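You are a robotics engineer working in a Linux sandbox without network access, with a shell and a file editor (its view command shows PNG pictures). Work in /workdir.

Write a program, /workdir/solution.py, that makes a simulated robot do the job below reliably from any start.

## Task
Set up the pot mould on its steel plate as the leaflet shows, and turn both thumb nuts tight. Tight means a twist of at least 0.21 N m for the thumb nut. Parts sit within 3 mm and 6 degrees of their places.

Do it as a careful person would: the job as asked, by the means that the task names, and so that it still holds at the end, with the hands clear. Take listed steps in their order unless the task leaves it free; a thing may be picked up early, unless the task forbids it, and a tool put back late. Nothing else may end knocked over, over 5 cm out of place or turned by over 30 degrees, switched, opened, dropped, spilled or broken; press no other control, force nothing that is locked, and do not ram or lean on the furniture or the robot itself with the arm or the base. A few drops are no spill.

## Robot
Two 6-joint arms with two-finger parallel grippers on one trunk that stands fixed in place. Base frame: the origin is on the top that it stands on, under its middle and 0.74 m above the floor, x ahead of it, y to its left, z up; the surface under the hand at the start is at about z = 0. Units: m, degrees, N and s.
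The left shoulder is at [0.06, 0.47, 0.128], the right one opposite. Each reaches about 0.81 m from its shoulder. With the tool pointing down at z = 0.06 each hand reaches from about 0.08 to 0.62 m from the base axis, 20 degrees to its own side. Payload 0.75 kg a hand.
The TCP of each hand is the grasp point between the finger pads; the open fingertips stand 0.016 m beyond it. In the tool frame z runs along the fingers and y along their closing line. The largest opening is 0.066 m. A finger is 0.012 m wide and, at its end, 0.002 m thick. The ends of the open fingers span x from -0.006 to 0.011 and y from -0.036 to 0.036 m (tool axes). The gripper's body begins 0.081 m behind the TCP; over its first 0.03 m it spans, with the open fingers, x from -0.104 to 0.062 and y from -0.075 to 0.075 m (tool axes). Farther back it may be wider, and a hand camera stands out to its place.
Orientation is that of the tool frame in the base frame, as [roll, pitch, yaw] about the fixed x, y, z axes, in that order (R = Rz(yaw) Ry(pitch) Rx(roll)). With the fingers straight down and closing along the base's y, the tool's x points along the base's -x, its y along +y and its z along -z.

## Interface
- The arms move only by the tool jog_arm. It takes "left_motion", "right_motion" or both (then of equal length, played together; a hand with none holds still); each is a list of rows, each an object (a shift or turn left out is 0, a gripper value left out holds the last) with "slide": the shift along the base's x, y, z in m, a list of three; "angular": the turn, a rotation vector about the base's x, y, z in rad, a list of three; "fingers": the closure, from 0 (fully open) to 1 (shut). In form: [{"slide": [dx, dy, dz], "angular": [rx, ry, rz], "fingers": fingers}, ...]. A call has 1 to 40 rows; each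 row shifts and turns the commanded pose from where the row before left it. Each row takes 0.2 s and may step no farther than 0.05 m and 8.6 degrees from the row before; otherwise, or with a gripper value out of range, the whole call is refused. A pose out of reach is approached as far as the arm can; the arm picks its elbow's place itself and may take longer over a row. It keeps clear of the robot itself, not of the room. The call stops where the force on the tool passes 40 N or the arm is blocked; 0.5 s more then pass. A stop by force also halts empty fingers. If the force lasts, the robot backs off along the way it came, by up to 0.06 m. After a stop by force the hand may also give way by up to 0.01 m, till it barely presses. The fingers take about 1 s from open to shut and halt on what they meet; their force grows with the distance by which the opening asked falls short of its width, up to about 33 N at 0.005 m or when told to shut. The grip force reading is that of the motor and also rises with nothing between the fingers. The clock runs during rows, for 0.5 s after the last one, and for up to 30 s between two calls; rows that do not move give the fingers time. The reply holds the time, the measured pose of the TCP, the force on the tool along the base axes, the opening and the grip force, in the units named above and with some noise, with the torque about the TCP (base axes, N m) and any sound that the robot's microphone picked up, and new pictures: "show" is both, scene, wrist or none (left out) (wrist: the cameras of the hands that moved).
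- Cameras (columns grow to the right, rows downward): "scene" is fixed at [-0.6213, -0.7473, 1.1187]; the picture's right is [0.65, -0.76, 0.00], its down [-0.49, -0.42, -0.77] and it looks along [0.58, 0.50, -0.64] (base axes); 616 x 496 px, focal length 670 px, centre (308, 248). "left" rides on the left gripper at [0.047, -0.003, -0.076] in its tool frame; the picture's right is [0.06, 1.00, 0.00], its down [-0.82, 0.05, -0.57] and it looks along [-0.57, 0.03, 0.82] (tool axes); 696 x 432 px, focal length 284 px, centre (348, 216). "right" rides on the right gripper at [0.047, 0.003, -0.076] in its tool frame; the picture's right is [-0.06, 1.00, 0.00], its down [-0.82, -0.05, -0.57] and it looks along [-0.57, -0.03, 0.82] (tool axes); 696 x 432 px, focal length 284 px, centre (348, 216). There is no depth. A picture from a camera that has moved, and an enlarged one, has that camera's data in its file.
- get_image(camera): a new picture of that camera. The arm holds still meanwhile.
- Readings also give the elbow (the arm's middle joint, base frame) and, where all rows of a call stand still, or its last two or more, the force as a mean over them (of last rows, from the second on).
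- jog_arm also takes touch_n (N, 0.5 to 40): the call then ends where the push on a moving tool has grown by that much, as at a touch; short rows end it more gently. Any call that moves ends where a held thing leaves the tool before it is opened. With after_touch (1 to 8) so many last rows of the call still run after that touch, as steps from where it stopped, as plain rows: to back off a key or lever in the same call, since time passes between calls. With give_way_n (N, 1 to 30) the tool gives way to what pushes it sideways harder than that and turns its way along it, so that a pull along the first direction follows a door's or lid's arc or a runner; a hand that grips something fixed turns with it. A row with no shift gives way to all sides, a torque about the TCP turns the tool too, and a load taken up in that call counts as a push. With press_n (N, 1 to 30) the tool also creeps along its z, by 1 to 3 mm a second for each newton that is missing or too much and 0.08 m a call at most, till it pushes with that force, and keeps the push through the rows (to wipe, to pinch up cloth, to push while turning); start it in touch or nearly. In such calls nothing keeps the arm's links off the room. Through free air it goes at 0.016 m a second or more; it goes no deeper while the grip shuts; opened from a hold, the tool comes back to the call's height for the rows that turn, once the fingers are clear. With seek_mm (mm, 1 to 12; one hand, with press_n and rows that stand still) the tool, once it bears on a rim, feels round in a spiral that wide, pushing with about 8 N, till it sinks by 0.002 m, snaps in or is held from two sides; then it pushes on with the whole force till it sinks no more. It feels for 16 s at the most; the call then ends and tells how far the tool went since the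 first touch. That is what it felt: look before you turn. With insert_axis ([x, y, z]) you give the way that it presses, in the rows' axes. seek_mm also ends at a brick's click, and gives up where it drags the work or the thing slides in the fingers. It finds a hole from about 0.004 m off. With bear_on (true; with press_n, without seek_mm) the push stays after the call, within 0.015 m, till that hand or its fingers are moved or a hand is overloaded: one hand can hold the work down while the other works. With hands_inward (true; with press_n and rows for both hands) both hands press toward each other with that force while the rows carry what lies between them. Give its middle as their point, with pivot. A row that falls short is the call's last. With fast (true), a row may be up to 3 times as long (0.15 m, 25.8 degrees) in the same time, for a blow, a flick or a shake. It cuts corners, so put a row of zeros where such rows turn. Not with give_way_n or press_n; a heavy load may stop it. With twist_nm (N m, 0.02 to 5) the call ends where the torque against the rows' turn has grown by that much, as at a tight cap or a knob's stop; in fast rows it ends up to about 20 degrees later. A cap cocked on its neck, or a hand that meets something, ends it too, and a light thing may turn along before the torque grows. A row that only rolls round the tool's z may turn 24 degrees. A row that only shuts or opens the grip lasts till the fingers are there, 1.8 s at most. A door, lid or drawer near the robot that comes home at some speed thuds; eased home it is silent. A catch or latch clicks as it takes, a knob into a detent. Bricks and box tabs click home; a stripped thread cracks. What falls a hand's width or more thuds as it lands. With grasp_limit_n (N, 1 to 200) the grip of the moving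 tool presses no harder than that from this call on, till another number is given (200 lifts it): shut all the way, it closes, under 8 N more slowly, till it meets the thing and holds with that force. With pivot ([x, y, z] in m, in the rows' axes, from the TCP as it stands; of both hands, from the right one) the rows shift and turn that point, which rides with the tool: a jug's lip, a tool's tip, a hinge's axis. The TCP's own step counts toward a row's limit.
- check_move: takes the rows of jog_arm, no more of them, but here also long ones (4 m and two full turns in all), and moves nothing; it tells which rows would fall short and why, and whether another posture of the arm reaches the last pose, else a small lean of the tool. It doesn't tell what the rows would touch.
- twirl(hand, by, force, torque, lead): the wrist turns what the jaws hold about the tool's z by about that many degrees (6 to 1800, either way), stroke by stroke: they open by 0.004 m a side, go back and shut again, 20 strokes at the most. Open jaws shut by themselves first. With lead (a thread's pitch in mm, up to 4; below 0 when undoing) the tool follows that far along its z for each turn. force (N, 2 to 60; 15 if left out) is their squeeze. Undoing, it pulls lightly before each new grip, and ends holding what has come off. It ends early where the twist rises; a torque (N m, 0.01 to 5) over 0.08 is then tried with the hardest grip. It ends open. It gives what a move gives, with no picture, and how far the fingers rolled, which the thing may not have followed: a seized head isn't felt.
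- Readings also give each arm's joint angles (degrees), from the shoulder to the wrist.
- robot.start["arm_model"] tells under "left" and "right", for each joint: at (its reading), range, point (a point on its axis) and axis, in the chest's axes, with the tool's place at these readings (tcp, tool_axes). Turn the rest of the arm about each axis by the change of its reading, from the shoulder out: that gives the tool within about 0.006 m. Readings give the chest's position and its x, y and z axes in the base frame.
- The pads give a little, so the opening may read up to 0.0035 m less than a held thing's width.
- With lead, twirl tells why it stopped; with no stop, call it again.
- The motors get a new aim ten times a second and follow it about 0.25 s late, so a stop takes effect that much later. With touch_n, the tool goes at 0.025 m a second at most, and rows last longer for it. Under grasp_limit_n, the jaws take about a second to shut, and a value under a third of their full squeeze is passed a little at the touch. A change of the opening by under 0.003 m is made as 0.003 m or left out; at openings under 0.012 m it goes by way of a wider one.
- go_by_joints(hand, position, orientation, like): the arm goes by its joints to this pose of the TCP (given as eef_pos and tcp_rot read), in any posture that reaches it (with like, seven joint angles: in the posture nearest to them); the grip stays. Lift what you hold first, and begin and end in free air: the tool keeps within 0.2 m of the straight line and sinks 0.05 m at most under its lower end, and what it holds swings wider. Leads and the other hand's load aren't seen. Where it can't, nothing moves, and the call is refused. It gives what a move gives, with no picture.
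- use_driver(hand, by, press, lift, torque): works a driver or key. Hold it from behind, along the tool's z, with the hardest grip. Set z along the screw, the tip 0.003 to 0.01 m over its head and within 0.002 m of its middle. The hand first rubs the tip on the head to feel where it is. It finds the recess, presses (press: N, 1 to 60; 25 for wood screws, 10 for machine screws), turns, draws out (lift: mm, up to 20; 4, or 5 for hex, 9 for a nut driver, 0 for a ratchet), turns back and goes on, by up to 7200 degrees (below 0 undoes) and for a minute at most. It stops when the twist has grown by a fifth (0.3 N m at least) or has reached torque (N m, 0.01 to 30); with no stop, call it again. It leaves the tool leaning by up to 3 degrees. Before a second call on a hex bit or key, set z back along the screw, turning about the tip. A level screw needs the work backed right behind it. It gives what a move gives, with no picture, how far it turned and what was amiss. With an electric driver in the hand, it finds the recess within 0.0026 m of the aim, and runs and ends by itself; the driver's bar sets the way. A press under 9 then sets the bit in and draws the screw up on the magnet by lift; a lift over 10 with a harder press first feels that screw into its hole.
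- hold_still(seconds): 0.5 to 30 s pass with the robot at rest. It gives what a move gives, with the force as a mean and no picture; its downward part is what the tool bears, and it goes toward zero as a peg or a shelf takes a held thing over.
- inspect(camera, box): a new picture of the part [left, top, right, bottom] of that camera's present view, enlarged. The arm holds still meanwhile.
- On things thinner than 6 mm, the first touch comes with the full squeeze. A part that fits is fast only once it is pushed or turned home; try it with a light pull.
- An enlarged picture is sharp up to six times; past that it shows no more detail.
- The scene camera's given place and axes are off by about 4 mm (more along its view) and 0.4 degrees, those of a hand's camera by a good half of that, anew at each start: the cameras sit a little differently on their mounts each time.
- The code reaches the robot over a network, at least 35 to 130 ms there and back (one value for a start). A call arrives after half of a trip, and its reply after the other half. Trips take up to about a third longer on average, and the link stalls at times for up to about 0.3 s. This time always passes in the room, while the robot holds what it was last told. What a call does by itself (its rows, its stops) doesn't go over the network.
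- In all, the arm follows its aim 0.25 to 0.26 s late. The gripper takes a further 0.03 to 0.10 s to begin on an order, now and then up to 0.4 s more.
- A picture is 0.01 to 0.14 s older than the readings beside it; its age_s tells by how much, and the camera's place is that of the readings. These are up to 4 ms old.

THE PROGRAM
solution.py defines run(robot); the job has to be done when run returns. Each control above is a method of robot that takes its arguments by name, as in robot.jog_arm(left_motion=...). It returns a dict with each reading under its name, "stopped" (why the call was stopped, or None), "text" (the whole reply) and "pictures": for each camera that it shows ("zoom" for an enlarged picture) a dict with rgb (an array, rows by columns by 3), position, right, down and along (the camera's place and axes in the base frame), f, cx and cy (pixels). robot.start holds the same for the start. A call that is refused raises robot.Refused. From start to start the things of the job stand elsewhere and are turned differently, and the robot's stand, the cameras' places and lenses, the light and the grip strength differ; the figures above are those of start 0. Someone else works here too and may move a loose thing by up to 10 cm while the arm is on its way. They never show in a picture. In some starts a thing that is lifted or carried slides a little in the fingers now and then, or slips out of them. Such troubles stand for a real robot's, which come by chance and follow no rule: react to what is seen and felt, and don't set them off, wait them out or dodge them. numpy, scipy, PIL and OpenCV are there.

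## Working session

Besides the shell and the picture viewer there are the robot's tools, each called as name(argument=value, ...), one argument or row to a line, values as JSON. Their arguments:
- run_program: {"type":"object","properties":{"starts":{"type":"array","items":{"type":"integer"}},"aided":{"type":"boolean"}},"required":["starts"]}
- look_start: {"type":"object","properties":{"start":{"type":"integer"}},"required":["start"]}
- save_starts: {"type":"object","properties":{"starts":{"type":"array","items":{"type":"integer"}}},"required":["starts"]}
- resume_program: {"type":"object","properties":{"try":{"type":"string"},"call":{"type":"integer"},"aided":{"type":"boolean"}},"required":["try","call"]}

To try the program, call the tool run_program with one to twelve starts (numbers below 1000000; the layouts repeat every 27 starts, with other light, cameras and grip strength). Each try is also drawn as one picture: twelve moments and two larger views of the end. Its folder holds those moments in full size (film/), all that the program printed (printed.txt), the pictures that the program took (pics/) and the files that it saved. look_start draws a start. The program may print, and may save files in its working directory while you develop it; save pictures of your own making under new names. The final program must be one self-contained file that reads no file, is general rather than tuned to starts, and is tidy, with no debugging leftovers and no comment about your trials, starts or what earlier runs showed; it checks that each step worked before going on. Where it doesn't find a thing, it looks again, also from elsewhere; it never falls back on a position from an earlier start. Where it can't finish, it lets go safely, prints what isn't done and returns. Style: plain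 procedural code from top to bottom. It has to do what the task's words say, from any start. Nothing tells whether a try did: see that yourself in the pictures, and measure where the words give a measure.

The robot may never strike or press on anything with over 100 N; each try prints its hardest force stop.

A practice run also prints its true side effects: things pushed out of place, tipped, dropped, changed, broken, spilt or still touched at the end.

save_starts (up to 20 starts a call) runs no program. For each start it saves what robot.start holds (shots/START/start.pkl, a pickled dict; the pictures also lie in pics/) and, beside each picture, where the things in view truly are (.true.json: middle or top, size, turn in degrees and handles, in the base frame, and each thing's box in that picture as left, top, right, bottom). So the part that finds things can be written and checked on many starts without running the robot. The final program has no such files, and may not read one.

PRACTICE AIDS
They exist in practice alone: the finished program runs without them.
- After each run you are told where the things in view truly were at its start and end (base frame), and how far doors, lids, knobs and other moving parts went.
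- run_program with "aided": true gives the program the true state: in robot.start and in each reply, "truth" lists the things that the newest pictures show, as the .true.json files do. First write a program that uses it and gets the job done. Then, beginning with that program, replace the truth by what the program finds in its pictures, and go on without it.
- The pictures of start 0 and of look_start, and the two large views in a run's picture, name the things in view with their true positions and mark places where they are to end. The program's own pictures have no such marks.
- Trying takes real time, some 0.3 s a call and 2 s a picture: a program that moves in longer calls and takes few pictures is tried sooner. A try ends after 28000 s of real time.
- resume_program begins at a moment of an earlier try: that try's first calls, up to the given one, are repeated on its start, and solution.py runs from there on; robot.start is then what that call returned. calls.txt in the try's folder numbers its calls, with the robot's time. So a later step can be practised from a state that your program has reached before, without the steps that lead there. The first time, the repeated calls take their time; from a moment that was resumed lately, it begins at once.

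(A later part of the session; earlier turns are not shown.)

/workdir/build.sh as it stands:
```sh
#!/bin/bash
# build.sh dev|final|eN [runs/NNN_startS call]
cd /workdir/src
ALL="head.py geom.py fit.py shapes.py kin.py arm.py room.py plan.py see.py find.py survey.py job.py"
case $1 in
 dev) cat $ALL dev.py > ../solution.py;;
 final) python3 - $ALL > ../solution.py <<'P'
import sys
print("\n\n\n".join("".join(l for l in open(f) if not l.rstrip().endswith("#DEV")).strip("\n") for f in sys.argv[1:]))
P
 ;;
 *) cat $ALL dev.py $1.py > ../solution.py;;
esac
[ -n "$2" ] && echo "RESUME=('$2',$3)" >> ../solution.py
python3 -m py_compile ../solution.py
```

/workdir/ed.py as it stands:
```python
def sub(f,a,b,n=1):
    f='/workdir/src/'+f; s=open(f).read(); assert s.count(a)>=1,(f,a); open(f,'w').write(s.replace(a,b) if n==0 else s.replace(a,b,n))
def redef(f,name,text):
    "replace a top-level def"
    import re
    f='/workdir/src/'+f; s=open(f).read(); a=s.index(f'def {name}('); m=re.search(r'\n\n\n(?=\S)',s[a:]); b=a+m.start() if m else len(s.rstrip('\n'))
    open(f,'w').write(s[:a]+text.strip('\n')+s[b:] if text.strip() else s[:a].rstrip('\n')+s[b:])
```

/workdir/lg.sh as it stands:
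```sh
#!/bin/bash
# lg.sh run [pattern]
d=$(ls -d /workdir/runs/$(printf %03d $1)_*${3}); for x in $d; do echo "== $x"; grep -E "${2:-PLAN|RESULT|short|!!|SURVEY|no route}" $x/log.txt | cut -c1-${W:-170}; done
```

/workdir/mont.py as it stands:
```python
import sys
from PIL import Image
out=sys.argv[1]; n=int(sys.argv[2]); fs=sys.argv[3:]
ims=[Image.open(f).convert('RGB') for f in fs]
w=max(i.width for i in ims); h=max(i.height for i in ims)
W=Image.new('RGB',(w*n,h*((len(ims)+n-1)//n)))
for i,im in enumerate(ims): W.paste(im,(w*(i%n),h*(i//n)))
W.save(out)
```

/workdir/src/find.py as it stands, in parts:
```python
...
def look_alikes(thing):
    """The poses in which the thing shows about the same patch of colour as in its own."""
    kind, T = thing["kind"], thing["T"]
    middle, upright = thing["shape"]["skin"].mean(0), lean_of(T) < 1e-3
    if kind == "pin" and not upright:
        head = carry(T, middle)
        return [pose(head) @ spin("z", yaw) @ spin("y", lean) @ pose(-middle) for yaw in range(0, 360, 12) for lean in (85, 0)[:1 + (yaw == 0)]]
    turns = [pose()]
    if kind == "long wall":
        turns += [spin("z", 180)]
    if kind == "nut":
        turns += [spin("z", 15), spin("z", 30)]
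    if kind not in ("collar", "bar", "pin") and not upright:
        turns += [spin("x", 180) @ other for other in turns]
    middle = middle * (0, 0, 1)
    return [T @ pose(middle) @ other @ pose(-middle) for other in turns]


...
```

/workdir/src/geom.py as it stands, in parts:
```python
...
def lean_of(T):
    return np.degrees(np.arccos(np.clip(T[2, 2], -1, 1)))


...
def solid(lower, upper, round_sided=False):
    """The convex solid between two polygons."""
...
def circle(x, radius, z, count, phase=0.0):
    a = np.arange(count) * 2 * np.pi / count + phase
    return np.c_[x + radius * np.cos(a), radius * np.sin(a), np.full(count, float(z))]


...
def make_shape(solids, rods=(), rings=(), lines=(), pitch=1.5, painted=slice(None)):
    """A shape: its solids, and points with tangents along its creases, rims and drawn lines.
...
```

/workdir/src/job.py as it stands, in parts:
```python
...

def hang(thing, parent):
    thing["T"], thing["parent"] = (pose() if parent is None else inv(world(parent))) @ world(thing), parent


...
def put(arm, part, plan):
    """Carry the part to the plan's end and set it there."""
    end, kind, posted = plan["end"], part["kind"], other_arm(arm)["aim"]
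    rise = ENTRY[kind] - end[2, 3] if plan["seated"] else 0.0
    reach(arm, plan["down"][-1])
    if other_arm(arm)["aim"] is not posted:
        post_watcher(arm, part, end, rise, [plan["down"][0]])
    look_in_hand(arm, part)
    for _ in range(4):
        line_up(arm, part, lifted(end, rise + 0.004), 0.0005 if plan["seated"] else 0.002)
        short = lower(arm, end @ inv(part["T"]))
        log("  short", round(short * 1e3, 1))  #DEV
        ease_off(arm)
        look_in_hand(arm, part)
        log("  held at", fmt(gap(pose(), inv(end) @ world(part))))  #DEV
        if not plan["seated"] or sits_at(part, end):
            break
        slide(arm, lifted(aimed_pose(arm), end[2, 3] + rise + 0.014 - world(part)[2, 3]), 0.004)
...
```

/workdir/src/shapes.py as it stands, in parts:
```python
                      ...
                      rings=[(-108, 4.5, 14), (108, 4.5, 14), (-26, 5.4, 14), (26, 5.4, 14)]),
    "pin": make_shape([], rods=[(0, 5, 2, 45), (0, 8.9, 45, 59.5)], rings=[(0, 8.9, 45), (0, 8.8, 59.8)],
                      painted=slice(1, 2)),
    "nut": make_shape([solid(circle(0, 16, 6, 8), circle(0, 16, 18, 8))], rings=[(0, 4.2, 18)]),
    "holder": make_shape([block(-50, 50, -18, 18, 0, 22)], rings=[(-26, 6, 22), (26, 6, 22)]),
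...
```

```bash
cd /workdir && sed -n '/PLAN core/,/RESULT core/p' runs/023_start30/log.txt | cut -c1-150; tail -1 runs/023_start30/log.txt; ls runs/ | tail -22 | tr '\n' ' '
```

```text
[96] PLAN core right seated tilt 0 cost 0.2 [ 0.071 -0.182 -0.   ] [0.271 0.006 0.01 ]
[113]   look core  -0.1   1.4  -0.0 /  0.0  -0.1   0.1 hand   0.0  -0.0   0.7 / -0.0   0.2  -0.0 [1. 1.] [164.]
k14 [120]    settle   1.0  -1.2  -0.5 / -0.2  -0.1  -0.4 miss 1.70
[123]    settle  -1.3   0.7   0.9 /  0.1   0.1   0.3 miss 1.54
[126]    settle  -1.1   0.7   0.0 /  0.0   0.0   0.1 miss 1.34
[129]    settle   0.5  -0.3   0.3 /  0.2  -0.1  -0.2 miss 0.60
[131]   at grip True  -0.5  -1.9   0.0 /  0.1  -0.1  -0.2
[133]   gripped 0.0555  -1.0  -1.7  -0.2 /  0.0   0.1  -0.2
[137]   lifted 0.0555  -1.1   0.9  -2.9 / -0.2   0.2  -0.3
[143]   work core  -0.6  -0.0   0.1 /  0.3   0.0   0.0 hand   0.6  -0.3  -0.0 / -0.1   0.2  -0.0 [0.96 0.94] [511. 861.] sd   0.1   0.1   0.1 /  0.1  
k15 k16 [149]    settle  -2.4   0.7  -0.1 / -0.1  -0.0   0.3 miss 2.65
[152]    settle   0.2  -1.3  -0.8 / -0.2   0.2   0.2 miss 1.50
[155]    settle  -0.2  -0.3  -1.3 / -0.1  -0.1  -0.3 miss 0.51
[155]   work core   0.0   0.2  -0.0 / -0.2   0.0  -0.0 hand  -0.3   0.3   0.2 / -0.1  -0.0  -0.0 [0.94 0.9 ] [509. 956.] sd   0.1   0.1   0.1 /  0.1  
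k17 k18 [155]   line up  -0.5  -0.2  -1.1 / -0.2   0.1  -0.3 miss 0.82
[159]    settle   0.6   0.3   0.3 / -0.1   0.1   0.1 miss 0.64
[163]    settle  -0.8   0.7  -2.3 / -0.0   0.1   0.1 miss 1.14
[166]    settle   0.0  -1.0  -1.9 / -0.2   0.3  -0.0 miss 1.17
[169]    settle  -0.8   0.4   0.4 /  0.1  -0.1   0.1 miss 0.91
[173]    settle   0.5  -0.3   3.7 /  0.0  -0.2   0.1 miss 1.23
[176]    settle   1.0   0.5   1.4 /  0.4  -0.3   0.1 miss 1.52
[180]    settle  -1.3   0.1  -0.0 /  0.2   0.2  -0.4 miss 1.80
[180]   work core   0.0   0.0  -0.0 /  0.0   0.0  -0.0 hand   0.0   0.1  -0.1 /  0.1  -0.0   0.0 [0.95 0.9 ] [509. 976.] sd   0.1   0.1   0.1 /  0.1  
k19 k20 [180]   line up  -1.4   0.3  -0.1 /  0.2   0.2  -0.3 miss 1.74
[183]    settle   0.1  -0.2   0.6 / -0.3  -0.1   0.0 miss 0.38
[183]   work core  -0.1  -0.0   0.1 /  0.0  -0.1   0.0 hand  -0.0  -0.0  -0.0 / -0.0   0.0  -0.0 [0.95 0.9 ] [509. 939.] sd   0.1   0.1   0.1 /  0.1  
k21 k22 [183]   line up   0.2  -0.3   0.5 / -0.2  -0.1  -0.0 miss 0.36
[185]    lower 10.9 lag 0.6  -1.0   0.8   0.4 /  0.1   0.4   0.0 [1.1, 1.2, 4.4] 
[187]    lower 7.2 lag 0.4   0.1   0.1   0.3 /  0.1   0.3  -0.1 [1.7, 1.5, 2.8] 
[188]    lower 4.7 lag 0.3   0.0   0.2   0.0 /  0.1   0.3   0.0 [1.6, 1.9, 3.7] 
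[189]    lower 2.2 lag 0.0  -0.3   0.2   0.2 /  0.1   0.3  -0.1 [1.8, 1.9, 3.8] 
[190]    lower -0.3 lag 0.2   0.0   0.1   0.8 /  0.1   0.3  -0.1 [1.3, 3.5, 4.9] 
[192]    lower -2.8 lag 0.7  -0.0   0.2   3.1 /  0.2   0.3  -0.1 [3.9, 7.0, 11.2] 
[193]    lower -5.3 lag 1.2  -0.0   0.2   5.5 /  0.2   0.3  -0.1 [4.1, 8.2, 14.3] 
[193]   short 0.2
[194]   work core   0.2  -0.1  -0.0 /  0.1   0.4   0.0 hand   0.1  -0.0   0.0 /  0.1  -0.0   0.1 [0.94 0.91] [ 506. 1022.] sd   0.1   0.1   0.1 /  0.1
k23 k24 [194]   held at  -0.2  -0.0   0.3 / -0.1  -0.1  -0.0
[202]   work core   0.1  -0.1  -0.3 /  0.1  -0.3   0.0 hand   0.1  -0.3   0.2 /  0.1   0.1  -0.0 [0.98 0.93] [ 532. 1147.] sd   0.1   0.1   0.1 /  0.1
k25 k26 [202]   RESULT core True True  -0.1   0.1   0.1 /  0.1  -0.1   0.0 TRUE mould core [0.275, 0.006, 0.033] yaw -86.0 tilt 0 [0.01, 0.056]
[233] END real 172 cpu 46
020_start17 020_start2 020_start23 020_start25 020_start26 020_start6 021_start0 021_start1 021_start12 021_start14 021_start16 021_start17 021_start2 021_start20 021_start22 022_start12 023_start30 023_start31 023_start34 023_start36 023_start38 023_start40 
```

```bash
cd /workdir && ls runs | tr '\n' ' ' | cut -c1-900; echo; for d in runs/01[0-6]*; do echo $d $(ls $d/k*.png 2>/dev/null | wc -l) $(grep -c nut $d/log.txt 2>/dev/null); done
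```

```text
003_start7 004_start11 004_start14 005_start11 006_start11 007_start10 007_start17 007_start23 007_start24 008_start10 008_start14 008_start24 009_start10 010_start10 011_start11 012_start11 013_start11 014_start11 014_start3 015_start11 016_start11 017_start1 017_start12 017_start16 017_start4 018_start16 018_start20 018_start22 019_start16 019_start20 019_start22 020_start0 020_start1 020_start10 020_start12 020_start13 020_start14 020_start17 020_start2 020_start23 020_start25 020_start26 020_start6 021_start0 021_start1 021_start12 021_start14 021_start16 021_start17 021_start2 021_start20 021_start22 022_start12 023_start30 023_start31 023_start34 023_start36 023_start38 023_start40 

runs/010_start10 0 0
runs/011_start11 99 0
runs/012_start11 69 0
runs/013_start11 0
runs/014_start11 175 25
runs/014_start3 88 0
runs/015_start11 0 17
runs/016_start11 0 25
```

```bash
cd /workdir && grep -n "nut" runs/014_start11/log.txt | cut -c1-110 | head -12; ls runs/014_start11/k1[3-6]* | xargs -n1 basename | tr '\n' ' '
```

```text
308:[772] PLAN nut left seated tilt 0 cost 0.0 [0.373 0.206 0.   ] [0.276 0.116 0.086]
309:[782]   look nut  -6.4   3.5   0.1 /  0.0  -0.0   0.8 hand   0.0  -0.0  -0.9 / -0.0   0.0   0.0 [0.97] [11
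310:k108 [782] PLAN nut left seated tilt 0 cost 0.0 [0.367 0.21  0.   ] [0.276 0.116 0.086]
311:[787]   look nut  -0.2  -0.0   0.1 /  0.0  -0.0   0.0 hand   0.0   0.0  -1.1 / -0.0   0.0  -0.0 [0.97] [12
319:[813]   work nut  -0.3   0.2   0.3 /  0.1  -0.1  -0.0 hand   0.2  -0.0  -0.2 /  0.1  -0.0   0.1 [0.95 0.89
321:[820]   work nut   0.2   0.1  -0.2 / -0.1   0.2   0.0 hand  -0.1   0.1  -0.2 /  0.1  -0.1   0.0 [0.97 0.93
327:[826]   work nut  -0.1   0.0   0.1 / -0.1  -0.1  -0.1 hand  -0.0  -0.3  -0.0 / -0.0   0.0  -0.0 [0.94 0.94
328:k118 k119 k120 k121 [826]   nut at  -0.2   0.5   9.8 / -0.0  -0.3   0.2
339:[1010]   work nut  -0.6   1.1   0.9 / -0.5   0.7   4.7 hand   0.1   1.6  -1.1 / -0.1  -0.1  -0.3 [0.42 0.8
340:k130 k131 k132 k133 [1010]   RESULT nut  -1.2   0.3   0.9 / -0.8   0.1   4.7 TRUE thumb nut [0.281, 0.114,
341:[1010] PLAN nut right transfer tilt 20 cost 3.2 [ 0.494 -0.067  0.   ] [0.12 0.01 0.  ]
342:[1021]   look nut  -3.4   3.7   0.1 /  0.0  -0.0   1.2 hand   0.0   0.0  -1.1 / -0.1   0.0   0.0 [0.98] [1
k130_work.png k131_work.png k132_work.png k133_work.png k134_look.png k135_work.png k136_work.png k137_work.png k138_work.png k139_work.png k140_work.png k141_work.png k142_work.png k143_work.png k144_work.png k145_work.png k146_work.png k147_look.png k148_work.png k149_work.png k150_work.png k151_work.png k152_work.png k153_work.png k154_work.png k155_work.png k156_work.png k157_work.png k158_work.png k159_work.png k160_work.png k161_work.png k162_work.png k163_work.png k164_twirl.png k165_twirl.png k166_twirl.png k167_twirl.png k168_twirl.png k169_twirl.png 
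```

```bash
cd /workdir && rm -f v/a.png; python3 mont.py v/a.png 2 runs/014_start11/k113_work.png runs/014_start11/k117_work.png runs/014_start11/k121_work.png runs/014_start11/k133_work.png
```

```text
(no output)
```

View /workdir/v/a.png

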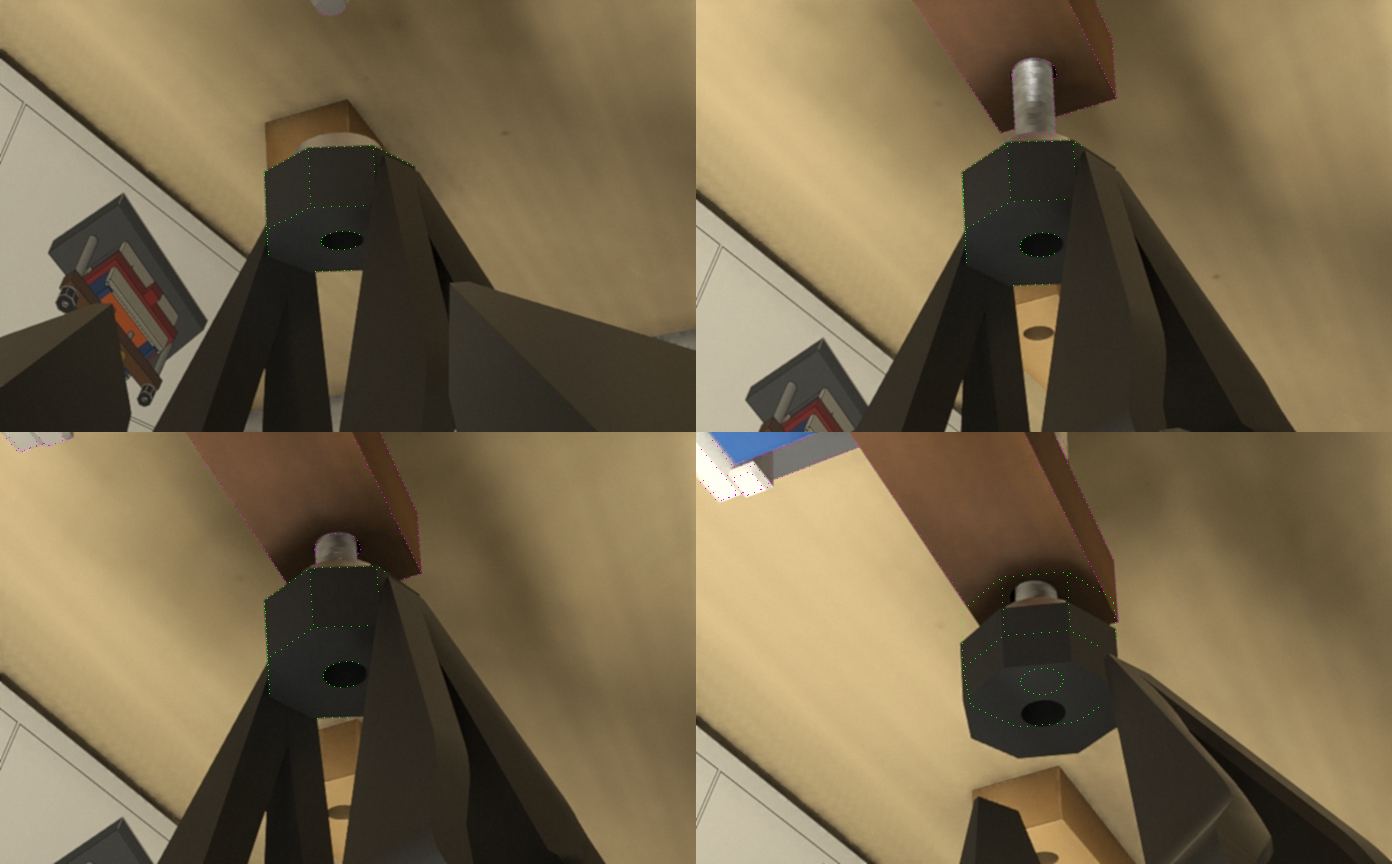

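```bash
cd /workdir && python3 - <<'E'
from ed import *
sub('shapes.py','''    "pin": make_shape([], rods=[(0, 5, 2, 45), (0, 8.9, 45, 59.5)], rings=[(0, 8.9, 45), (0, 8.8, 59.8)],
                      painted=slice(1, 2)),
    "nut": make_shape([solid(circle(0, 16, 6, 8), circle(0, 16, 18, 8))], rings=[(0, 4.2, 18)]),''',
'''    "pin": make_shape([solid(circle(0, 3.5, 0, 10), circle(0, 5, 2, 10), True)], rods=[(0, 5, 2, 45), (0, 8.9, 45, 59.5)],
                      rings=[(0, 8.9, 45), (0, 8.8, 59.8)], painted=slice(2, 3)),
    "nut": make_shape([solid(circle(0, 16, 6, 8), circle(0, 16, 18, 8)), solid(circle(0, 10, 0, 16), circle(0, 10, 6, 16), True)],
                      rings=[(0, 4.2, 18)], painted=slice(1)),''')
sub('find.py','lean_of(T) < 1e-3','lean_of(T) < 2')
sub('job.py','''
def hang(''','''# How nearly each kind has to be lined up for that.
AIM = {"core": 0.001, "long wall": 0.0006, "end wall": 0.0005, "collar": 0.0008, "bar": 0.0007, "pin": 0.0007, "nut": 0.0006}


def hang(''')
sub('job.py','0.102}\n\n# How','0.102}\n# How')
sub('job.py','0.0005 if plan["seated"] else 0.002','AIM[kind] if plan["seated"] else 0.002')
E
./build.sh dev
```

```text
(no output)
```

run_program(
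  starts=[30,31,34,36,38,40],
  aided=true,
)

```text
start 30: the program crashed; ended at 909 s after 551 calls; force stops 0; side effects: none; picture: runs/024_start30/film.png
truly, at the start (base frame, m): mould plate middle [0.275, 0.006, 0.051], turned -86.0 degrees; mould core middle [0.074, -0.18, 0.023], turned 0.0 degrees; long wall middle [0.408, 0.211, 0.031], turned 85.0 degrees; end wall middle [0.167, 0.278, 0.031], turned -111.0 degrees; long wall middle [0.108, 0.214, 0.031], turned -99.0 degrees; end wall middle [0.306, 0.223, 0.031], turned -102.0 degrees; collar middle [0.321, -0.247, 0.006], turned -179.0 degrees; clamp bar middle [0.131, -0.006, 0.007], turned -79.0 degrees; drain pin middle [0.226, 0.279, 0.03], turned -133.0 degrees; drain pin middle [0.189, 0.193, 0.03], turned 173.0 degrees; thumb nut middle [0.441, -0.027, 0.009], turned 12.0 degrees; thumb nut middle [0.356, 0.262, 0.009], turned 75.0 degrees; leaflet middle [0.547, 0.297, 0.133], turned -89.0 degrees; pin holder middle [0.368, 0.355, 0.011], turned -90.0 degrees
truly, at the end (base frame, m): mould plate middle [0.275, 0.006, 0.051], turned -86.0 degrees; mould core middle [0.275, 0.006, 0.033], turned -86.0 degrees; long wall middle [0.323, 0.009, 0.041], turned 94.0 degrees; end wall middle [0.28, -0.06, 0.041], turned -177.0 degrees; long wall middle [0.228, 0.003, 0.041], turned -86.0 degrees; end wall middle [0.271, 0.072, 0.041], turned -176.0 degrees; collar middle [0.275, 0.007, 0.046], turned -87.0 degrees; clamp bar middle [0.275, 0.005, 0.079], turned -86.0 degrees; drain pin middle [0.277, -0.02, 0.074], turned -145.0 degrees; drain pin middle [0.274, 0.032, 0.074], turned 176.0 degrees; thumb nut middle [0.441, -0.027, 0.009], turned 12.0 degrees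; thumb nut middle [0.268, 0.114, 0.103], turned 49.0 degrees; pin holder middle [0.368, 0.355, 0.011], turned -90.0 degrees; leaflet middle [0.547, 0.297, 0.133], turned -89.0 degrees
Traceback (most recent call last):
  File "solution.py", line 1853, in run
    if RESUME is None: _run(Counting(robot))
                       ~~~~^^^^^^^^^^^^^^^^^
  File "solution.py", line 1812, in run
    assemble()
    ~~~~~~~~^^
  File "solution.py", line 1781, in assemble
    tighten(slack[0])
    ~~~~~~~^^^^^^^^^^
  File "solution.py", line 1662, in tighten
    side, tilt, last, first = plan_strokes(nut)
                              ~~~~~~~~~~~~^^^^^
  File "solution.py", line 1654, in plan_strokes
    sweep += [(heading, low)] * usable
             ~~~~~~~~~~~~~~~~~^~~~~~~~
TypeError: can't multiply sequence by non-int of type 'numpy.bool'

start 31: the program crashed; ended at 1540 s after 838 calls; force stops 4, the hardest at 40 N; side effects: none; picture: runs/024_start31/film.png
truly, at the start (base frame, m): mould plate middle [0.288, 0.0, 0.051], turned -90.0 degrees; mould core middle [0.102, -0.18, 0.023], turned -29.0 degrees; long wall middle [0.104, 0.218, 0.031], turned -8.0 degrees; end wall middle [0.202, 0.352, 0.031], turned -89.0 degrees; long wall middle [0.316, 0.332, 0.031], turned 90.0 degrees; end wall middle [0.282, 0.229, 0.031], turned -90.0 degrees; collar middle [0.332, -0.293, 0.006], turned -20.0 degrees; clamp bar middle [0.127, 0.044, 0.007], turned 90.0 degrees; drain pin middle [0.521, 0.051, 0.03], turned -82.0 degrees; drain pin middle [0.366, 0.254, 0.03], turned 51.0 degrees; thumb nut middle [0.443, 0.053, 0.009], turned 76.0 degrees; thumb nut middle [0.395, 0.181, 0.009], turned -176.0 degrees; pin holder middle [0.368, 0.355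, 0.011], turned -90.0 degrees; leaflet middle [0.547, 0.304, 0.133], turned -89.0 degrees
truly, at the end (base frame, m): mould plate middle [0.288, -0.001, 0.051], turned -90.0 degrees; mould core middle [0.288, 0.0, 0.033], turned -90.0 degrees; long wall middle [0.24, -0.001, 0.041], turned -90.0 degrees; end wall middle [0.287, -0.067, 0.041], turned -180.0 degrees; long wall middle [0.335, -0.001, 0.041], turned 90.0 degrees; end wall middle [0.287, 0.065, 0.041], turned 0.0 degrees; collar middle [0.287, 0.0, 0.046], turned 90.0 degrees; clamp bar middle [0.288, 0.0, 0.079], turned 90.0 degrees; drain pin middle [0.288, -0.026, 0.074], turned -54.0 degrees; drain pin middle [0.288, 0.026, 0.074], turned 19.0 degrees; thumb nut middle [0.443, 0.053, 0.009], turned 76.0 degrees; thumb nut middle [0.288, 0.107, 0.103], turned -180.0 degrees; pin holder middle [0.368, 0.355, 0.011], turned -90.0 degrees; leaflet middle [0.547, 0.304, 0.133], turned -89.0 degrees
Traceback (most recent call last):
  File "solution.py", line 1853, in run
    if RESUME is None: _run(Counting(robot))
                       ~~~~^^^^^^^^^^^^^^^^^
  File "solution.py", line 1812, in run
    assemble()
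    ~~~~~~~~^^
  File "solution.py", line 1781, in assemble
    tighten(slack[0])
    ~~~~~~~^^^^^^^^^^
  File "solution.py", line 1662, in tighten
    side, tilt, last, first = plan_strokes(nut)
                              ~~~~~~~~~~~~^^^^^
  File "solution.py", line 1654, in plan_strokes
    sweep += [(heading, low)] * usable
             ~~~~~~~~~~~~~~~~~^~~~~~~~
TypeError: can't multiply sequence by non-int of type 'numpy.bool'

start 34: the program ran to its end; ended at 878 s after 509 calls; force stops 0; side effects: none; picture: runs/024_start34/film.png
truly, at the start (base frame, m): mould plate middle [0.326, -0.064, 0.051], turned -83.0 degrees; mould core middle [0.21, -0.37, 0.023], turned 111.0 degrees; long wall middle [0.133, 0.242, 0.031], turned -76.0 degrees; end wall middle [0.324, 0.332, 0.031], turned -92.0 degrees; long wall middle [0.269, 0.238, 0.031], turned 73.0 degrees; end wall middle [0.337, 0.195, 0.031], turned -79.0 degrees; collar middle [0.48, -0.358, 0.006], turned -121.0 degrees; clamp bar middle [0.151, -0.1, 0.007], turned 86.0 degrees; drain pin middle [0.365, 0.395, 0.03], turned 125.0 degrees; drain pin middle [0.396, 0.124, 0.03], turned -21.0 degrees; thumb nut middle [0.466, -0.052, 0.009], turned 98.0 degrees; thumb nut middle [0.262, 0.124, 0.009], turned -79.0 degrees; pin holder middle [0.418, 0.305, 0.011], turned -90.0 degrees; leaflet middle [0.597, 0.236, 0.133], turned -90.0 degrees
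truly, at the end (base frame, m): mould plate middle [0.326, -0.064, 0.051], turned -83.0 degrees; mould core middle [0.326, -0.063, 0.033], turned 97.0 degrees; long wall middle [0.374, -0.058, 0.041], turned 97.0 degrees; end wall middle [0.32, 0.002, 0.041], turned -174.0 degrees; long wall middle [0.243, -0.07, 0.025], turned -84.0 degrees; end wall middle [0.334, -0.127, 0.041], turned -177.0 degrees; collar middle [0.335, -0.063, 0.029], turned -84.0 degrees; clamp bar middle [0.151, -0.1, 0.007], turned 86.0 degrees; drain pin middle [0.365, 0.395, 0.03], turned 125.0 degrees; drain pin middle [0.396, 0.124, 0.03], turned -21.0 degrees; thumb nut middle [0.466, -0.052, 0.009], turned 98.0 degrees; thumb nut middle [0.262, 0.124, 0.009], turned -79.0 degrees; pin holder middle [0.418, 0.305, 0.011], turned -90.0 degrees; leaflet middle [0.597, 0.236, 0.133], turned -90.0 degrees
Not done: no hand can bring the collar to its seat

start 36: the program crashed; ended at 937 s after 540 calls; force stops 0; side effects: none; picture: runs/024_start36/film.png
truly, at the start (base frame, m): mould plate middle [0.297, 0.0, 0.051], turned -90.0 degrees; mould core middle [0.02, -0.18, 0.023], turned 13.0 degrees; long wall middle [-0.005, 0.171, 0.031], turned 149.0 degrees; end wall middle [0.315, 0.28, 0.031], turned -78.0 degrees; long wall middle [0.214, 0.261, 0.031], turned -69.0 degrees; end wall middle [0.272, 0.224, 0.031], turned -92.0 degrees; collar middle [0.359, -0.27, 0.006], turned 16.0 degrees; clamp bar middle [0.157, 0.048, 0.007], turned 89.0 degrees; drain pin middle [0.365, 0.18, 0.03], turned -49.0 degrees; drain pin middle [0.135, 0.249, 0.03], turned -136.0 degrees; thumb nut middle [0.247, 0.437, 0.009], turned 42.0 degrees; thumb nut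 middle [0.452, -0.121, 0.009], turned -42.0 degrees; leaflet middle [0.51, 0.311, 0.133], turned -92.0 degrees; pin holder middle [0.368, 0.355, 0.011], turned -90.0 degrees
truly, at the end (base frame, m): mould plate middle [0.298, 0.0, 0.051], turned -90.0 degrees; mould core middle [0.297, 0.0, 0.033], turned -90.0 degrees; long wall middle [0.345, -0.001, 0.041], turned 90.0 degrees; end wall middle [0.298, 0.066, 0.041], turned 0.0 degrees; long wall middle [0.25, 0.0, 0.041], turned -90.0 degrees; end wall middle [0.298, -0.067, 0.041], turned -1.0 degrees; collar middle [0.298, 0.0, 0.046], turned 89.0 degrees; clamp bar middle [0.298, 0.0, 0.079], turned 90.0 degrees; drain pin middle [0.298, 0.026, 0.074], turned -72.0 degrees; drain pin middle [0.298, -0.025, 0.074], turned -26.0 degrees; thumb nut middle [0.298, 0.108, 0.103], turned 0.0 degrees; thumb nut middle [0.452, -0.121, 0.009], turned -42.0 degrees; leaflet middle [0.51, 0.311, 0.133], turned -92.0 degrees; pin holder middle [0.368, 0.355, 0.011], turned -90.0 degrees
Traceback (most recent call last):
  File "solution.py", line 1853, in run
    if RESUME is None: _run(Counting(robot))
                       ~~~~^^^^^^^^^^^^^^^^^
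  File "solution.py", line 1812, in run
    assemble()
    ~~~~~~~~^^
  File "solution.py", line 1781, in assemble
    tighten(slack[0])
    ~~~~~~~^^^^^^^^^^
  File "solution.py", line 1662, in tighten
    side, tilt, last, first = plan_strokes(nut)
                              ~~~~~~~~~~~~^^^^^
  File "solution.py", line 1654, in plan_strokes
    sweep += [(heading, low)] * usable
             ~~~~~~~~~~~~~~~~~^~~~~~~~
TypeError: can't multiply sequence by non-int of type 'numpy.bool'

start 38: the program ran to its end; ended at 622 s after 346 calls; force stops 0; side effects: none; picture: runs/024_start38/film.png
truly, at the start (base frame, m): mould plate middle [0.277, 0.006, 0.051], turned -92.0 degrees; mould core middle [0.021, -0.242, 0.023], turned 112.0 degrees; long wall middle [0.049, 0.252, 0.031], turned 159.0 degrees; end wall middle [0.267, 0.332, 0.031], turned -105.0 degrees; long wall middle [0.193, 0.291, 0.031], turned -87.0 degrees; end wall middle [0.395, 0.103, 0.031], turned -87.0 degrees; collar middle [0.437, -0.304, 0.006], turned -173.0 degrees; clamp bar middle [0.146, -0.018, 0.007], turned -97.0 degrees; drain pin middle [0.264, 0.2, 0.03], turned 138.0 degrees; drain pin middle [0.443, -0.039, 0.03], turned 81.0 degrees; thumb nut middle [0.373, 0.206, 0.009], turned -10.0 degrees; thumb nut middle [0.494, -0.067, 0.009], turned -25.0 degrees; leaflet middle [0.541, 0.234, 0.133], turned -90.0 degrees; pin holder middle [0.368, 0.355, 0.011], turned -90.0 degrees
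truly, at the end (base frame, m): mould plate middle [0.277, 0.006, 0.051], turned -92.0 degrees; mould core middle [0.277, 0.006, 0.033], turned 88.0 degrees; long wall middle [0.325, 0.004, 0.041], turned 88.0 degrees; end wall middle [0.28, 0.072, 0.041], turned 178.0 degrees; long wall middle [0.194, 0.006, 0.021], turned -93.0 degrees; end wall middle [0.272, -0.054, 0.065], turned 10.0 degrees; collar middle [0.437, -0.304, 0.006], turned -173.0 degrees; clamp bar middle [0.145, -0.018, 0.007], turned -96.0 degrees; drain pin middle [0.264, 0.2, 0.03], turned 138.0 degrees; drain pin middle [0.443, -0.039, 0.03], turned 81.0 degrees; thumb nut middle [0.373, 0.206, 0.009], turned -10.0 degrees; thumb nut middle [0.494, -0.067, 0.009], turned -25.0 degrees; leaflet middle [0.541, 0.234, 0.133], turned -90.0 degrees
Not done: a pose is out of reach

start 40: the program ran to its end; ended at 812 s after 474 calls; force stops 0; side effects: none; picture: runs/024_start40/film.png
truly, at the start (base frame, m): mould plate middle [0.329, -0.051, 0.051], turned -92.0 degrees; mould core middle [0.011, -0.244, 0.023], turned -85.0 degrees; long wall middle [0.123, 0.24, 0.031], turned -45.0 degrees; end wall middle [0.303, 0.297, 0.031], turned -106.0 degrees; long wall middle [0.208, 0.227, 0.031], turned -91.0 degrees; end wall middle [0.269, 0.151, 0.031], turned -85.0 degrees; collar middle [0.321, -0.33, 0.006], turned 111.0 degrees; clamp bar middle [0.177, -0.053, 0.007], turned -99.0 degrees; drain pin middle [0.274, 0.391, 0.03], turned -106.0 degrees; drain pin middle [0.414, 0.181, 0.03], turned -48.0 degrees; thumb nut middle [0.38, 0.122, 0.009], turned 98.0 degrees; thumb nut middle [0.489, -0.069, 0.009], turned -110.0 degrees; pin holder middle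 [0.368, 0.305, 0.011], turned -90.0 degrees; leaflet middle [0.546, 0.306, 0.133], turned -90.0 degrees
truly, at the end (base frame, m): mould plate middle [0.329, -0.051, 0.051], turned -92.0 degrees; mould core middle [0.329, -0.051, 0.033], turned -91.0 degrees; long wall middle [0.41, -0.054, 0.025], turned 91.0 degrees; end wall middle [0.326, -0.117, 0.041], turned 179.0 degrees; long wall middle [0.28, -0.05, 0.041], turned -92.0 degrees; end wall middle [0.329, 0.015, 0.041], turned -2.0 degrees; collar middle [0.321, -0.053, 0.029], turned 87.0 degrees; clamp bar middle [0.177, -0.053, 0.007], turned -99.0 degrees; drain pin middle [0.274, 0.391, 0.03], turned -106.0 degrees; drain pin middle [0.414, 0.181, 0.03], turned -48.0 degrees; thumb nut middle [0.38, 0.122, 0.009], turned 98.0 degrees; thumb nut middle [0.489, -0.069, 0.009], turned -110.0 degrees; pin holder middle [0.368, 0.305, 0.011], turned -90.0 degrees; leaflet middle [0.546, 0.306, 0.133], turned -90.0 degrees
Not done: no hand can bring the collar to its seat
```

```bash
cd /workdir; W=150 ./lg.sh 24 "PLAN|held at|short|!!|MOVED|RESULT|FAILED|DROP|END" start38 | sed 's/k[0-9]* //g'; W=150 ./lg.sh 24 "PLAN|held at|short|!!|MOVED|RESULT|FAILED|DROP|END" start40 | sed 's/k[0-9]* //g' | tail -n +5
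```

```text
== /workdir/runs/024_start38
[97] PLAN core right seated tilt 0 cost 0.0 [ 0.018 -0.245 -0.   ] [0.273 0.008 0.01 ]
[126] PLAN core right seated tilt 0 cost 0.0 [ 0.099 -0.264 -0.   ] [0.273 0.008 0.01 ]
[176]   short 0.2
[177]   held at  -0.2  -0.1   0.2 / -0.1  -0.1  -0.0
[186]   RESULT core True True  -0.2  -0.0   0.1 /  0.0  -0.0   0.0 TRUE mould core [0.277, 0.007, 0.033] yaw 88.0 tilt 0 [0.01, 0.056]
[186] PLAN long wall left seated tilt 10 cost 0.2 [ 0.192  0.292 -0.   ] [0.226 0.009 0.01 ]
[235]   short 0.3
[236]   held at   0.1   0.8   0.3 /  0.3   0.0  -0.0
[245]   RESULT long wall True True  -0.1   1.0   0.2 /  0.9   0.1   0.0 TRUE long wall [0.229, 0.008, 0.041] yaw -92.0 tilt 0 [0.01, 0.072]
[245] PLAN long wall left seated tilt 10 cost 0.4 [0.041 0.252 0.   ] [0.319 0.007 0.01 ]
[252] PLAN long wall left seated tilt 28 cost 2.5 [0.042 0.248 0.   ] [0.319 0.007 0.01 ]
[309]   short 0.1
[310]   held at  -0.4  -0.5   0.2 /  0.4  -0.1  -0.0
[319]   RESULT long wall True True  -1.0   0.0   0.4 /  0.1   0.0  -0.1 TRUE long wall [0.325, 0.004, 0.041] yaw 88.0 tilt 0 [0.01, 0.072]
[319] PLAN end wall left seated tilt 0 cost 0.2 [ 0.255  0.334 -0.   ] [0.274 0.074 0.01 ]
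[397]   short -0.4
[398]   held at   0.1  -0.1   0.5 / -0.2   0.4   0.5
[407]   RESULT end wall True True  -0.5  -1.0   0.1 / -0.9  -0.1   0.2 TRUE end wall [0.28, 0.071, 0.041] yaw 178.0 tilt 0 [0.01, 0.072]
[407] PLAN end wall left seated tilt 20 cost 1.6 [ 0.389  0.106 -0.   ] [ 0.271 -0.058  0.01 ]
[473]   short 24.7
[474]   held at  -0.4   1.6  24.8 / -0.5   0.4   0.5
[528]   short 9.0
[528]   held at  -0.9   2.6  11.3 / -0.2  -0.5   0.8
[551]   short 59.7
[552]   held at   0.8   1.0  59.4 / -0.8  -0.4   0.1
[608]   short 11.8
[609]   held at  -0.7   1.7  11.1 / -0.0  -0.4   0.6
[622] FAILED a pose is out of reach
[622] END real 419 cpu 71
[174]   RESULT core True True  -0.0  -0.2   0.3 / -0.2   0.1   0.2 TRUE mould core [0.329, -0.051, 0.033] yaw -91.0 tilt 0 [0.01, 0.056]
[174] PLAN long wall left seated tilt 10 cost 0.3 [ 0.212  0.227 -0.   ] [ 0.278 -0.051  0.01 ]
[232]   short 0.1
[233]   held at   0.1   1.1   0.7 /  0.6   0.1   0.1
[242]   RESULT long wall True True   0.1   1.4   0.6 /  1.0   0.1   0.1 TRUE long wall [0.281, -0.051, 0.041] yaw -92.0 tilt 0 [0.01, 0.072]
[242] PLAN long wall left seated tilt 28 cost 1.6 [ 0.119  0.253 -0.   ] [ 0.37  -0.055  0.01 ]
[249] PLAN long wall left seated tilt 28 cost 1.6 [0.125 0.242 0.   ] [ 0.37  -0.055  0.01 ]
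[322]   short 0.7
[323]   held at  -0.1   0.1   1.1 /  0.1  -0.4   0.1
[332]   RESULT long wall True True   0.2  -0.5   0.6 / -0.6  -0.4   0.1 TRUE long wall [0.376, -0.053, 0.041] yaw 89.0 tilt 0 [0.01, 0.072]
[332] PLAN end wall left seated tilt 0 cost 0.3 [ 0.27   0.151 -0.   ] [0.327 0.013 0.01 ]
[410]   short 0.2
[411]   held at   0.6  -0.8   0.7 / -0.1   0.6  -0.1
[420]   RESULT end wall True True  -0.1  -1.2   0.1 / -0.7   0.3  -0.4 TRUE end wall [0.331, 0.015, 0.041] yaw -2.0 tilt 0 [0.01, 0.072]
[420] PLAN end wall left transfer tilt 0 cost 3.0 [ 0.307  0.296 -0.   ] [ 0.09 -0.    0.  ]
[461]   short 1.3
[462]   held at   1.0   0.5   1.4 / -0.1   0.2  -0.2
[470]   RESULT end wall True True   1.0   0.4   1.6 / -0.2  -0.4  -0.1 TRUE end wall [0.094, -0.004, 0.031] yaw -89.0 tilt 0 [0.0, 0.062]
[470] PLAN end wall right seated tilt 10 cost 0.3 [ 0.091 -0.001  0.   ] [ 0.321 -0.119  0.01 ]
[551]   short 4.0
[552]   held at  -7.1  -0.2   5.9 /  0.2   8.1  -0.3
[605]   short -0.7
[606]   held at   0.5  -0.4   0.0 /  0.1   0.5   0.1
[615]   RESULT end wall True True   1.1  -0.5   0.2 /  1.0  -0.3  -0.0 TRUE end wall [0.326, -0.116, 0.041] yaw 179.0 tilt 0 [0.01, 0.072]
[615] PLAN collar right seated tilt 0 cost 0.2 [ 0.314 -0.33   0.   ] [ 0.324 -0.053  0.039]
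[674]   short -1.7
[675]   held at   0.8   0.1   2.2 / -3.0  -0.4   0.3
[706]   short -2.4
[707]   held at   0.2  -0.4   2.0 / -4.0  -1.0  -0.2
[745]   short -1.9
[746]   held at   0.5  -0.5   1.8 / -3.3  -0.7  -0.4
[788]   short -1.6
[789]   held at   1.0   0.3   2.2 / -2.5  -0.5  -0.1
[802]   RESULT collar False False   1.4   2.1  28.3 / -0.2  -0.3   0.1 TRUE collar [0.321, -0.053, 0.029] yaw 87.0 tilt 6 [0.014, 0.044]
[811] FAILED no hand can bring the collar to its seat
[811] END real 600 cpu 134
```

```bash
cd /workdir && sed -n '/\[407\] PLAN end/,/\[474\]/p' runs/024_start38/log.txt | cut -c1-125 | grep -v settle | tail -32; echo;  sed -n '/\[470\] PLAN end/,/\[552\]/p' runs/024_start40/log.txt | cut -c1-125 | grep -v settle | tail -28; sed -n '/\[97\] PLAN/,/\[126\] PLAN/p' runs/024_start38/log.txt | cut -c1-150
```

```text
[407] PLAN end wall left seated tilt 20 cost 1.6 [ 0.389  0.106 -0.   ] [ 0.271 -0.058  0.01 ]
[415]   look end wall   0.3  -0.7   0.1 / -0.0  -0.0   0.2 hand  -0.0   0.0  -2.1 /  0.0   0.0  -0.0 [0.91] [252.]
[428]   at grip True   1.3   0.5  -0.0 /  0.1   0.1   0.1
[430]   gripped 0.009   1.2   0.7  -0.3 /  0.1   0.1   0.1
[434]   lifted 0.009   1.6  -0.4  -6.9 /  0.2   0.6  -0.3
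[444]   work end wall   2.4  -1.4   4.1 /  1.2   2.3   0.2 hand  -1.2   1.5  -1.1 / -0.1  -0.2  -0.0 [0.92 0.94 0.88 0.75 0.7
[457]   work end wall  -0.0   0.0   0.2 /  0.0   0.0  -0.0 hand   0.4   0.1  -0.0 / -0.1  -0.0   0.0 [0.92 0.94 0.87 0.78 0.7
k59 k60 [457]   line up   0.3   0.2  -2.0 / -0.1  -0.0  -0.0 miss 0.34
[460]    lower 60.8 lag -1.8   0.6   0.5  -0.2 /  0.0  -0.0   0.0 [6.3, -31.8, 5.2] 
[461]    lower 55.8 lag -1.3   1.2   1.3   3.7 / -0.4  -0.3   0.4 [6.5, -29.6, 6.2] 
[462]    lower 50.8 lag -0.8   0.8   1.7   3.7 / -0.2  -0.3   0.1 [6.4, -27.2, 3.9] 
[464]    lower 45.8 lag -0.3   1.0   1.5   2.4 / -0.2  -0.2  -0.1 [7.2, -27.8, 3.3] 
[465]    lower 40.8 lag 0.2   0.9   1.8   3.0 / -0.2  -0.2  -0.0 [6.6, -27.3, 4.0] 
[467]    lower 35.8 lag 0.7   0.2   2.0   1.1 / -0.3  -0.1   0.0 [3.2, -15.3, 5.4] 
[468]    lower 30.8 lag 1.1   0.1   2.2   0.9 / -0.5   0.0   0.1 [3.3, -13.7, 4.5] 
[470]    lower 25.8 lag 0.9   0.1   2.1   2.4 / -0.5  -0.1   0.1 [3.5, -17.6, 6.6] 
[471]    lower 20.8 lag 1.4   0.4   2.0   4.1 / -0.6  -0.1   0.0 [1.2, -6.7, 3.4] 
[473]    lower 15.8 lag 1.9   0.4   2.0   8.8 / -0.6  -0.1   0.0 [2.2, -9.7, 7.4] 
[473]   short 24.7
[474]   work end wall  -0.4  -0.1   0.6 /  0.2  -0.4  -0.2 hand   0.1   0.3   0.6 / -0.1  -0.1   0.1 [0.84 0.61 0.88 0.56 0.7

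[480]   look end wall  -0.3  -0.2   0.1 / -0.0  -0.0   0.2 hand   0.0   0.0  -1.4 /  0.0   0.0  -0.0 [0.82] [250.]
[490]   at grip True  -0.5  -0.6   1.0 /  0.1  -0.1  -0.2
[492]   gripped 0.0091  -1.4  -1.3   0.5 /  0.0   0.1  -0.2
[496]   lifted 0.0091  -1.1   0.1  -9.3 / -0.8   0.1  -0.2
[505]   work end wall   0.0  -1.7   0.3 /  1.5  -0.5   0.3 hand   1.2  -0.4  -1.5 /  0.1   0.4   0.0 [0.77 0.95 0.88 0.69 0.7
[514]   work end wall  -0.3  -0.2   0.4 /  0.2  -0.3   0.0 hand   0.6   0.2   0.2 / -0.0   0.2   0.2 [0.79 0.79 0.72 0.49 0.7
k65 k66 [514]   line up   0.7   0.2  -1.0 / -0.2   0.0   0.4 miss 0.83
[528]   work end wall  -0.1  -0.1  -0.1 /  0.1  -0.1  -0.1 hand   0.2  -0.1   0.2 /  0.0   0.0  -0.0 [0.77 0.78 0.7  0.5  0.6
k67 k68 [528]   line up   0.0  -0.6   0.2 / -0.2  -0.1   0.2 miss 0.73
[530]    lower 61.2 lag 0.0   0.3   0.4   0.8 / -0.1   0.0   0.3 [2.5, 3.5, 5.6] 
[531]    lower 56.2 lag 0.5   0.0   0.2   2.0 /  0.1  -0.1   0.5 [4.6, 4.7, 10.3] 
[532]    lower 51.2 lag 1.0  -0.3  -0.2   1.3 / -0.1  -0.1  -0.0 [2.0, 2.4, 5.9] 
[534]    lower 46.2 lag 1.3   0.0  -0.4   0.6 / -0.1  -0.1  -0.0 [1.4, 1.8, 6.4] 
[535]    lower 41.2 lag 0.6  -0.1  -0.2   0.9 / -0.1  -0.2  -0.1 [1.8, 2.1, 6.6] 
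[537]    lower 36.2 lag 0.9   0.3  -0.0   0.4 / -0.1  -0.2  -0.1 [2.8, 1.3, 6.6] 
[538]    lower 31.2 lag 0.4  -0.1  -0.2   0.6 / -0.1  -0.2  -0.1 [2.2, 2.4, 6.5] 
[539]    lower 26.2 lag 0.6  -0.4  -0.5  -0.9 / -0.1  -0.2  -0.1 [2.8, 3.4, 5.4] 
[541]    lower 21.2 lag -0.4  -0.4  -0.3   0.3 / -0.1  -0.2  -0.2 [1.9, 2.6, 6.3] 
[542]    lower 16.2 lag 0.1  -0.1  -0.3   0.3 / -0.1  -0.2  -0.1 [2.1, 1.8, 6.0] 
[544]    lower 11.2 lag 0.3   0.1  -0.1   0.6 / -0.1  -0.2  -0.2 [2.0, 1.8, 6.5] 
[545]    lower 7.3 lag 0.6  -0.7  -0.3   0.3 / -0.0  -0.3  -0.3 [2.2, 2.3, 6.9] 
[546]    lower 4.8 lag 0.3  -0.7  -0.2   2.0 / -0.0  -0.3  -0.3 [2.5, 0.6, 8.7] 
[547]    lower 2.3 lag 0.8  -0.8  -0.2   2.7 / -0.1  -0.3  -0.3 [2.7, 2.6, 11.4] 
[548]    lower -0.2 lag 1.3  -1.1  -0.0   4.5 /  0.1  -0.3  -0.2 [2.9, 3.2, 15.4] 
[550]    lower -2.7 lag 1.8  -1.0   0.2   6.9 /  0.2  -0.3  -0.3 [5.1, 4.6, 19.4] 
[551]    lower -5.2 lag 2.3  -1.0   0.3   9.2 /  0.4  -0.4  -0.2 [0.5, -1.0, 20.8] 
[551]   short 4.0
[552]   work end wall  -6.4  -0.1  -3.9 /  0.6  -9.0  -0.1 hand   2.0  -0.1  -0.8 /  0.2   1.1   0.0 [0.64 0.66 0.23 0.45 0.7
[97] PLAN core right seated tilt 0 cost 0.0 [ 0.018 -0.245 -0.   ] [0.273 0.008 0.01 ]
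[114]   look core   2.5  -7.1  -0.0 /  0.0   0.0   0.7 hand  -0.0  -0.0   0.7 / -0.0  -0.0   0.0 [0.23] [215.]
k14 [114] CK 47
[126]    likely core [ 96.8 114.5  16.4 116.8] [0.75 0.93 0.18 0.95]
[126]     try core  99.5 -263.7  -0.0 / -0.0  -0.0 -64.7 0.9 136.0 [0.87]
[126] SURVEY 1 core  99.5 -263.7  -0.0 / -0.0  -0.0 -64.7
[126] PLAN core right seated tilt 0 cost 0.0 [ 0.099 -0.264 -0.   ] [0.273 0.008 0.01 ]
```

```bash
cd /workdir && rm -f v/a.png; python3 mont.py v/a.png 2 runs/024_start40/k06[7-9]_work.png runs/024_start40/k070_work.png
```

```text
(no output)
```

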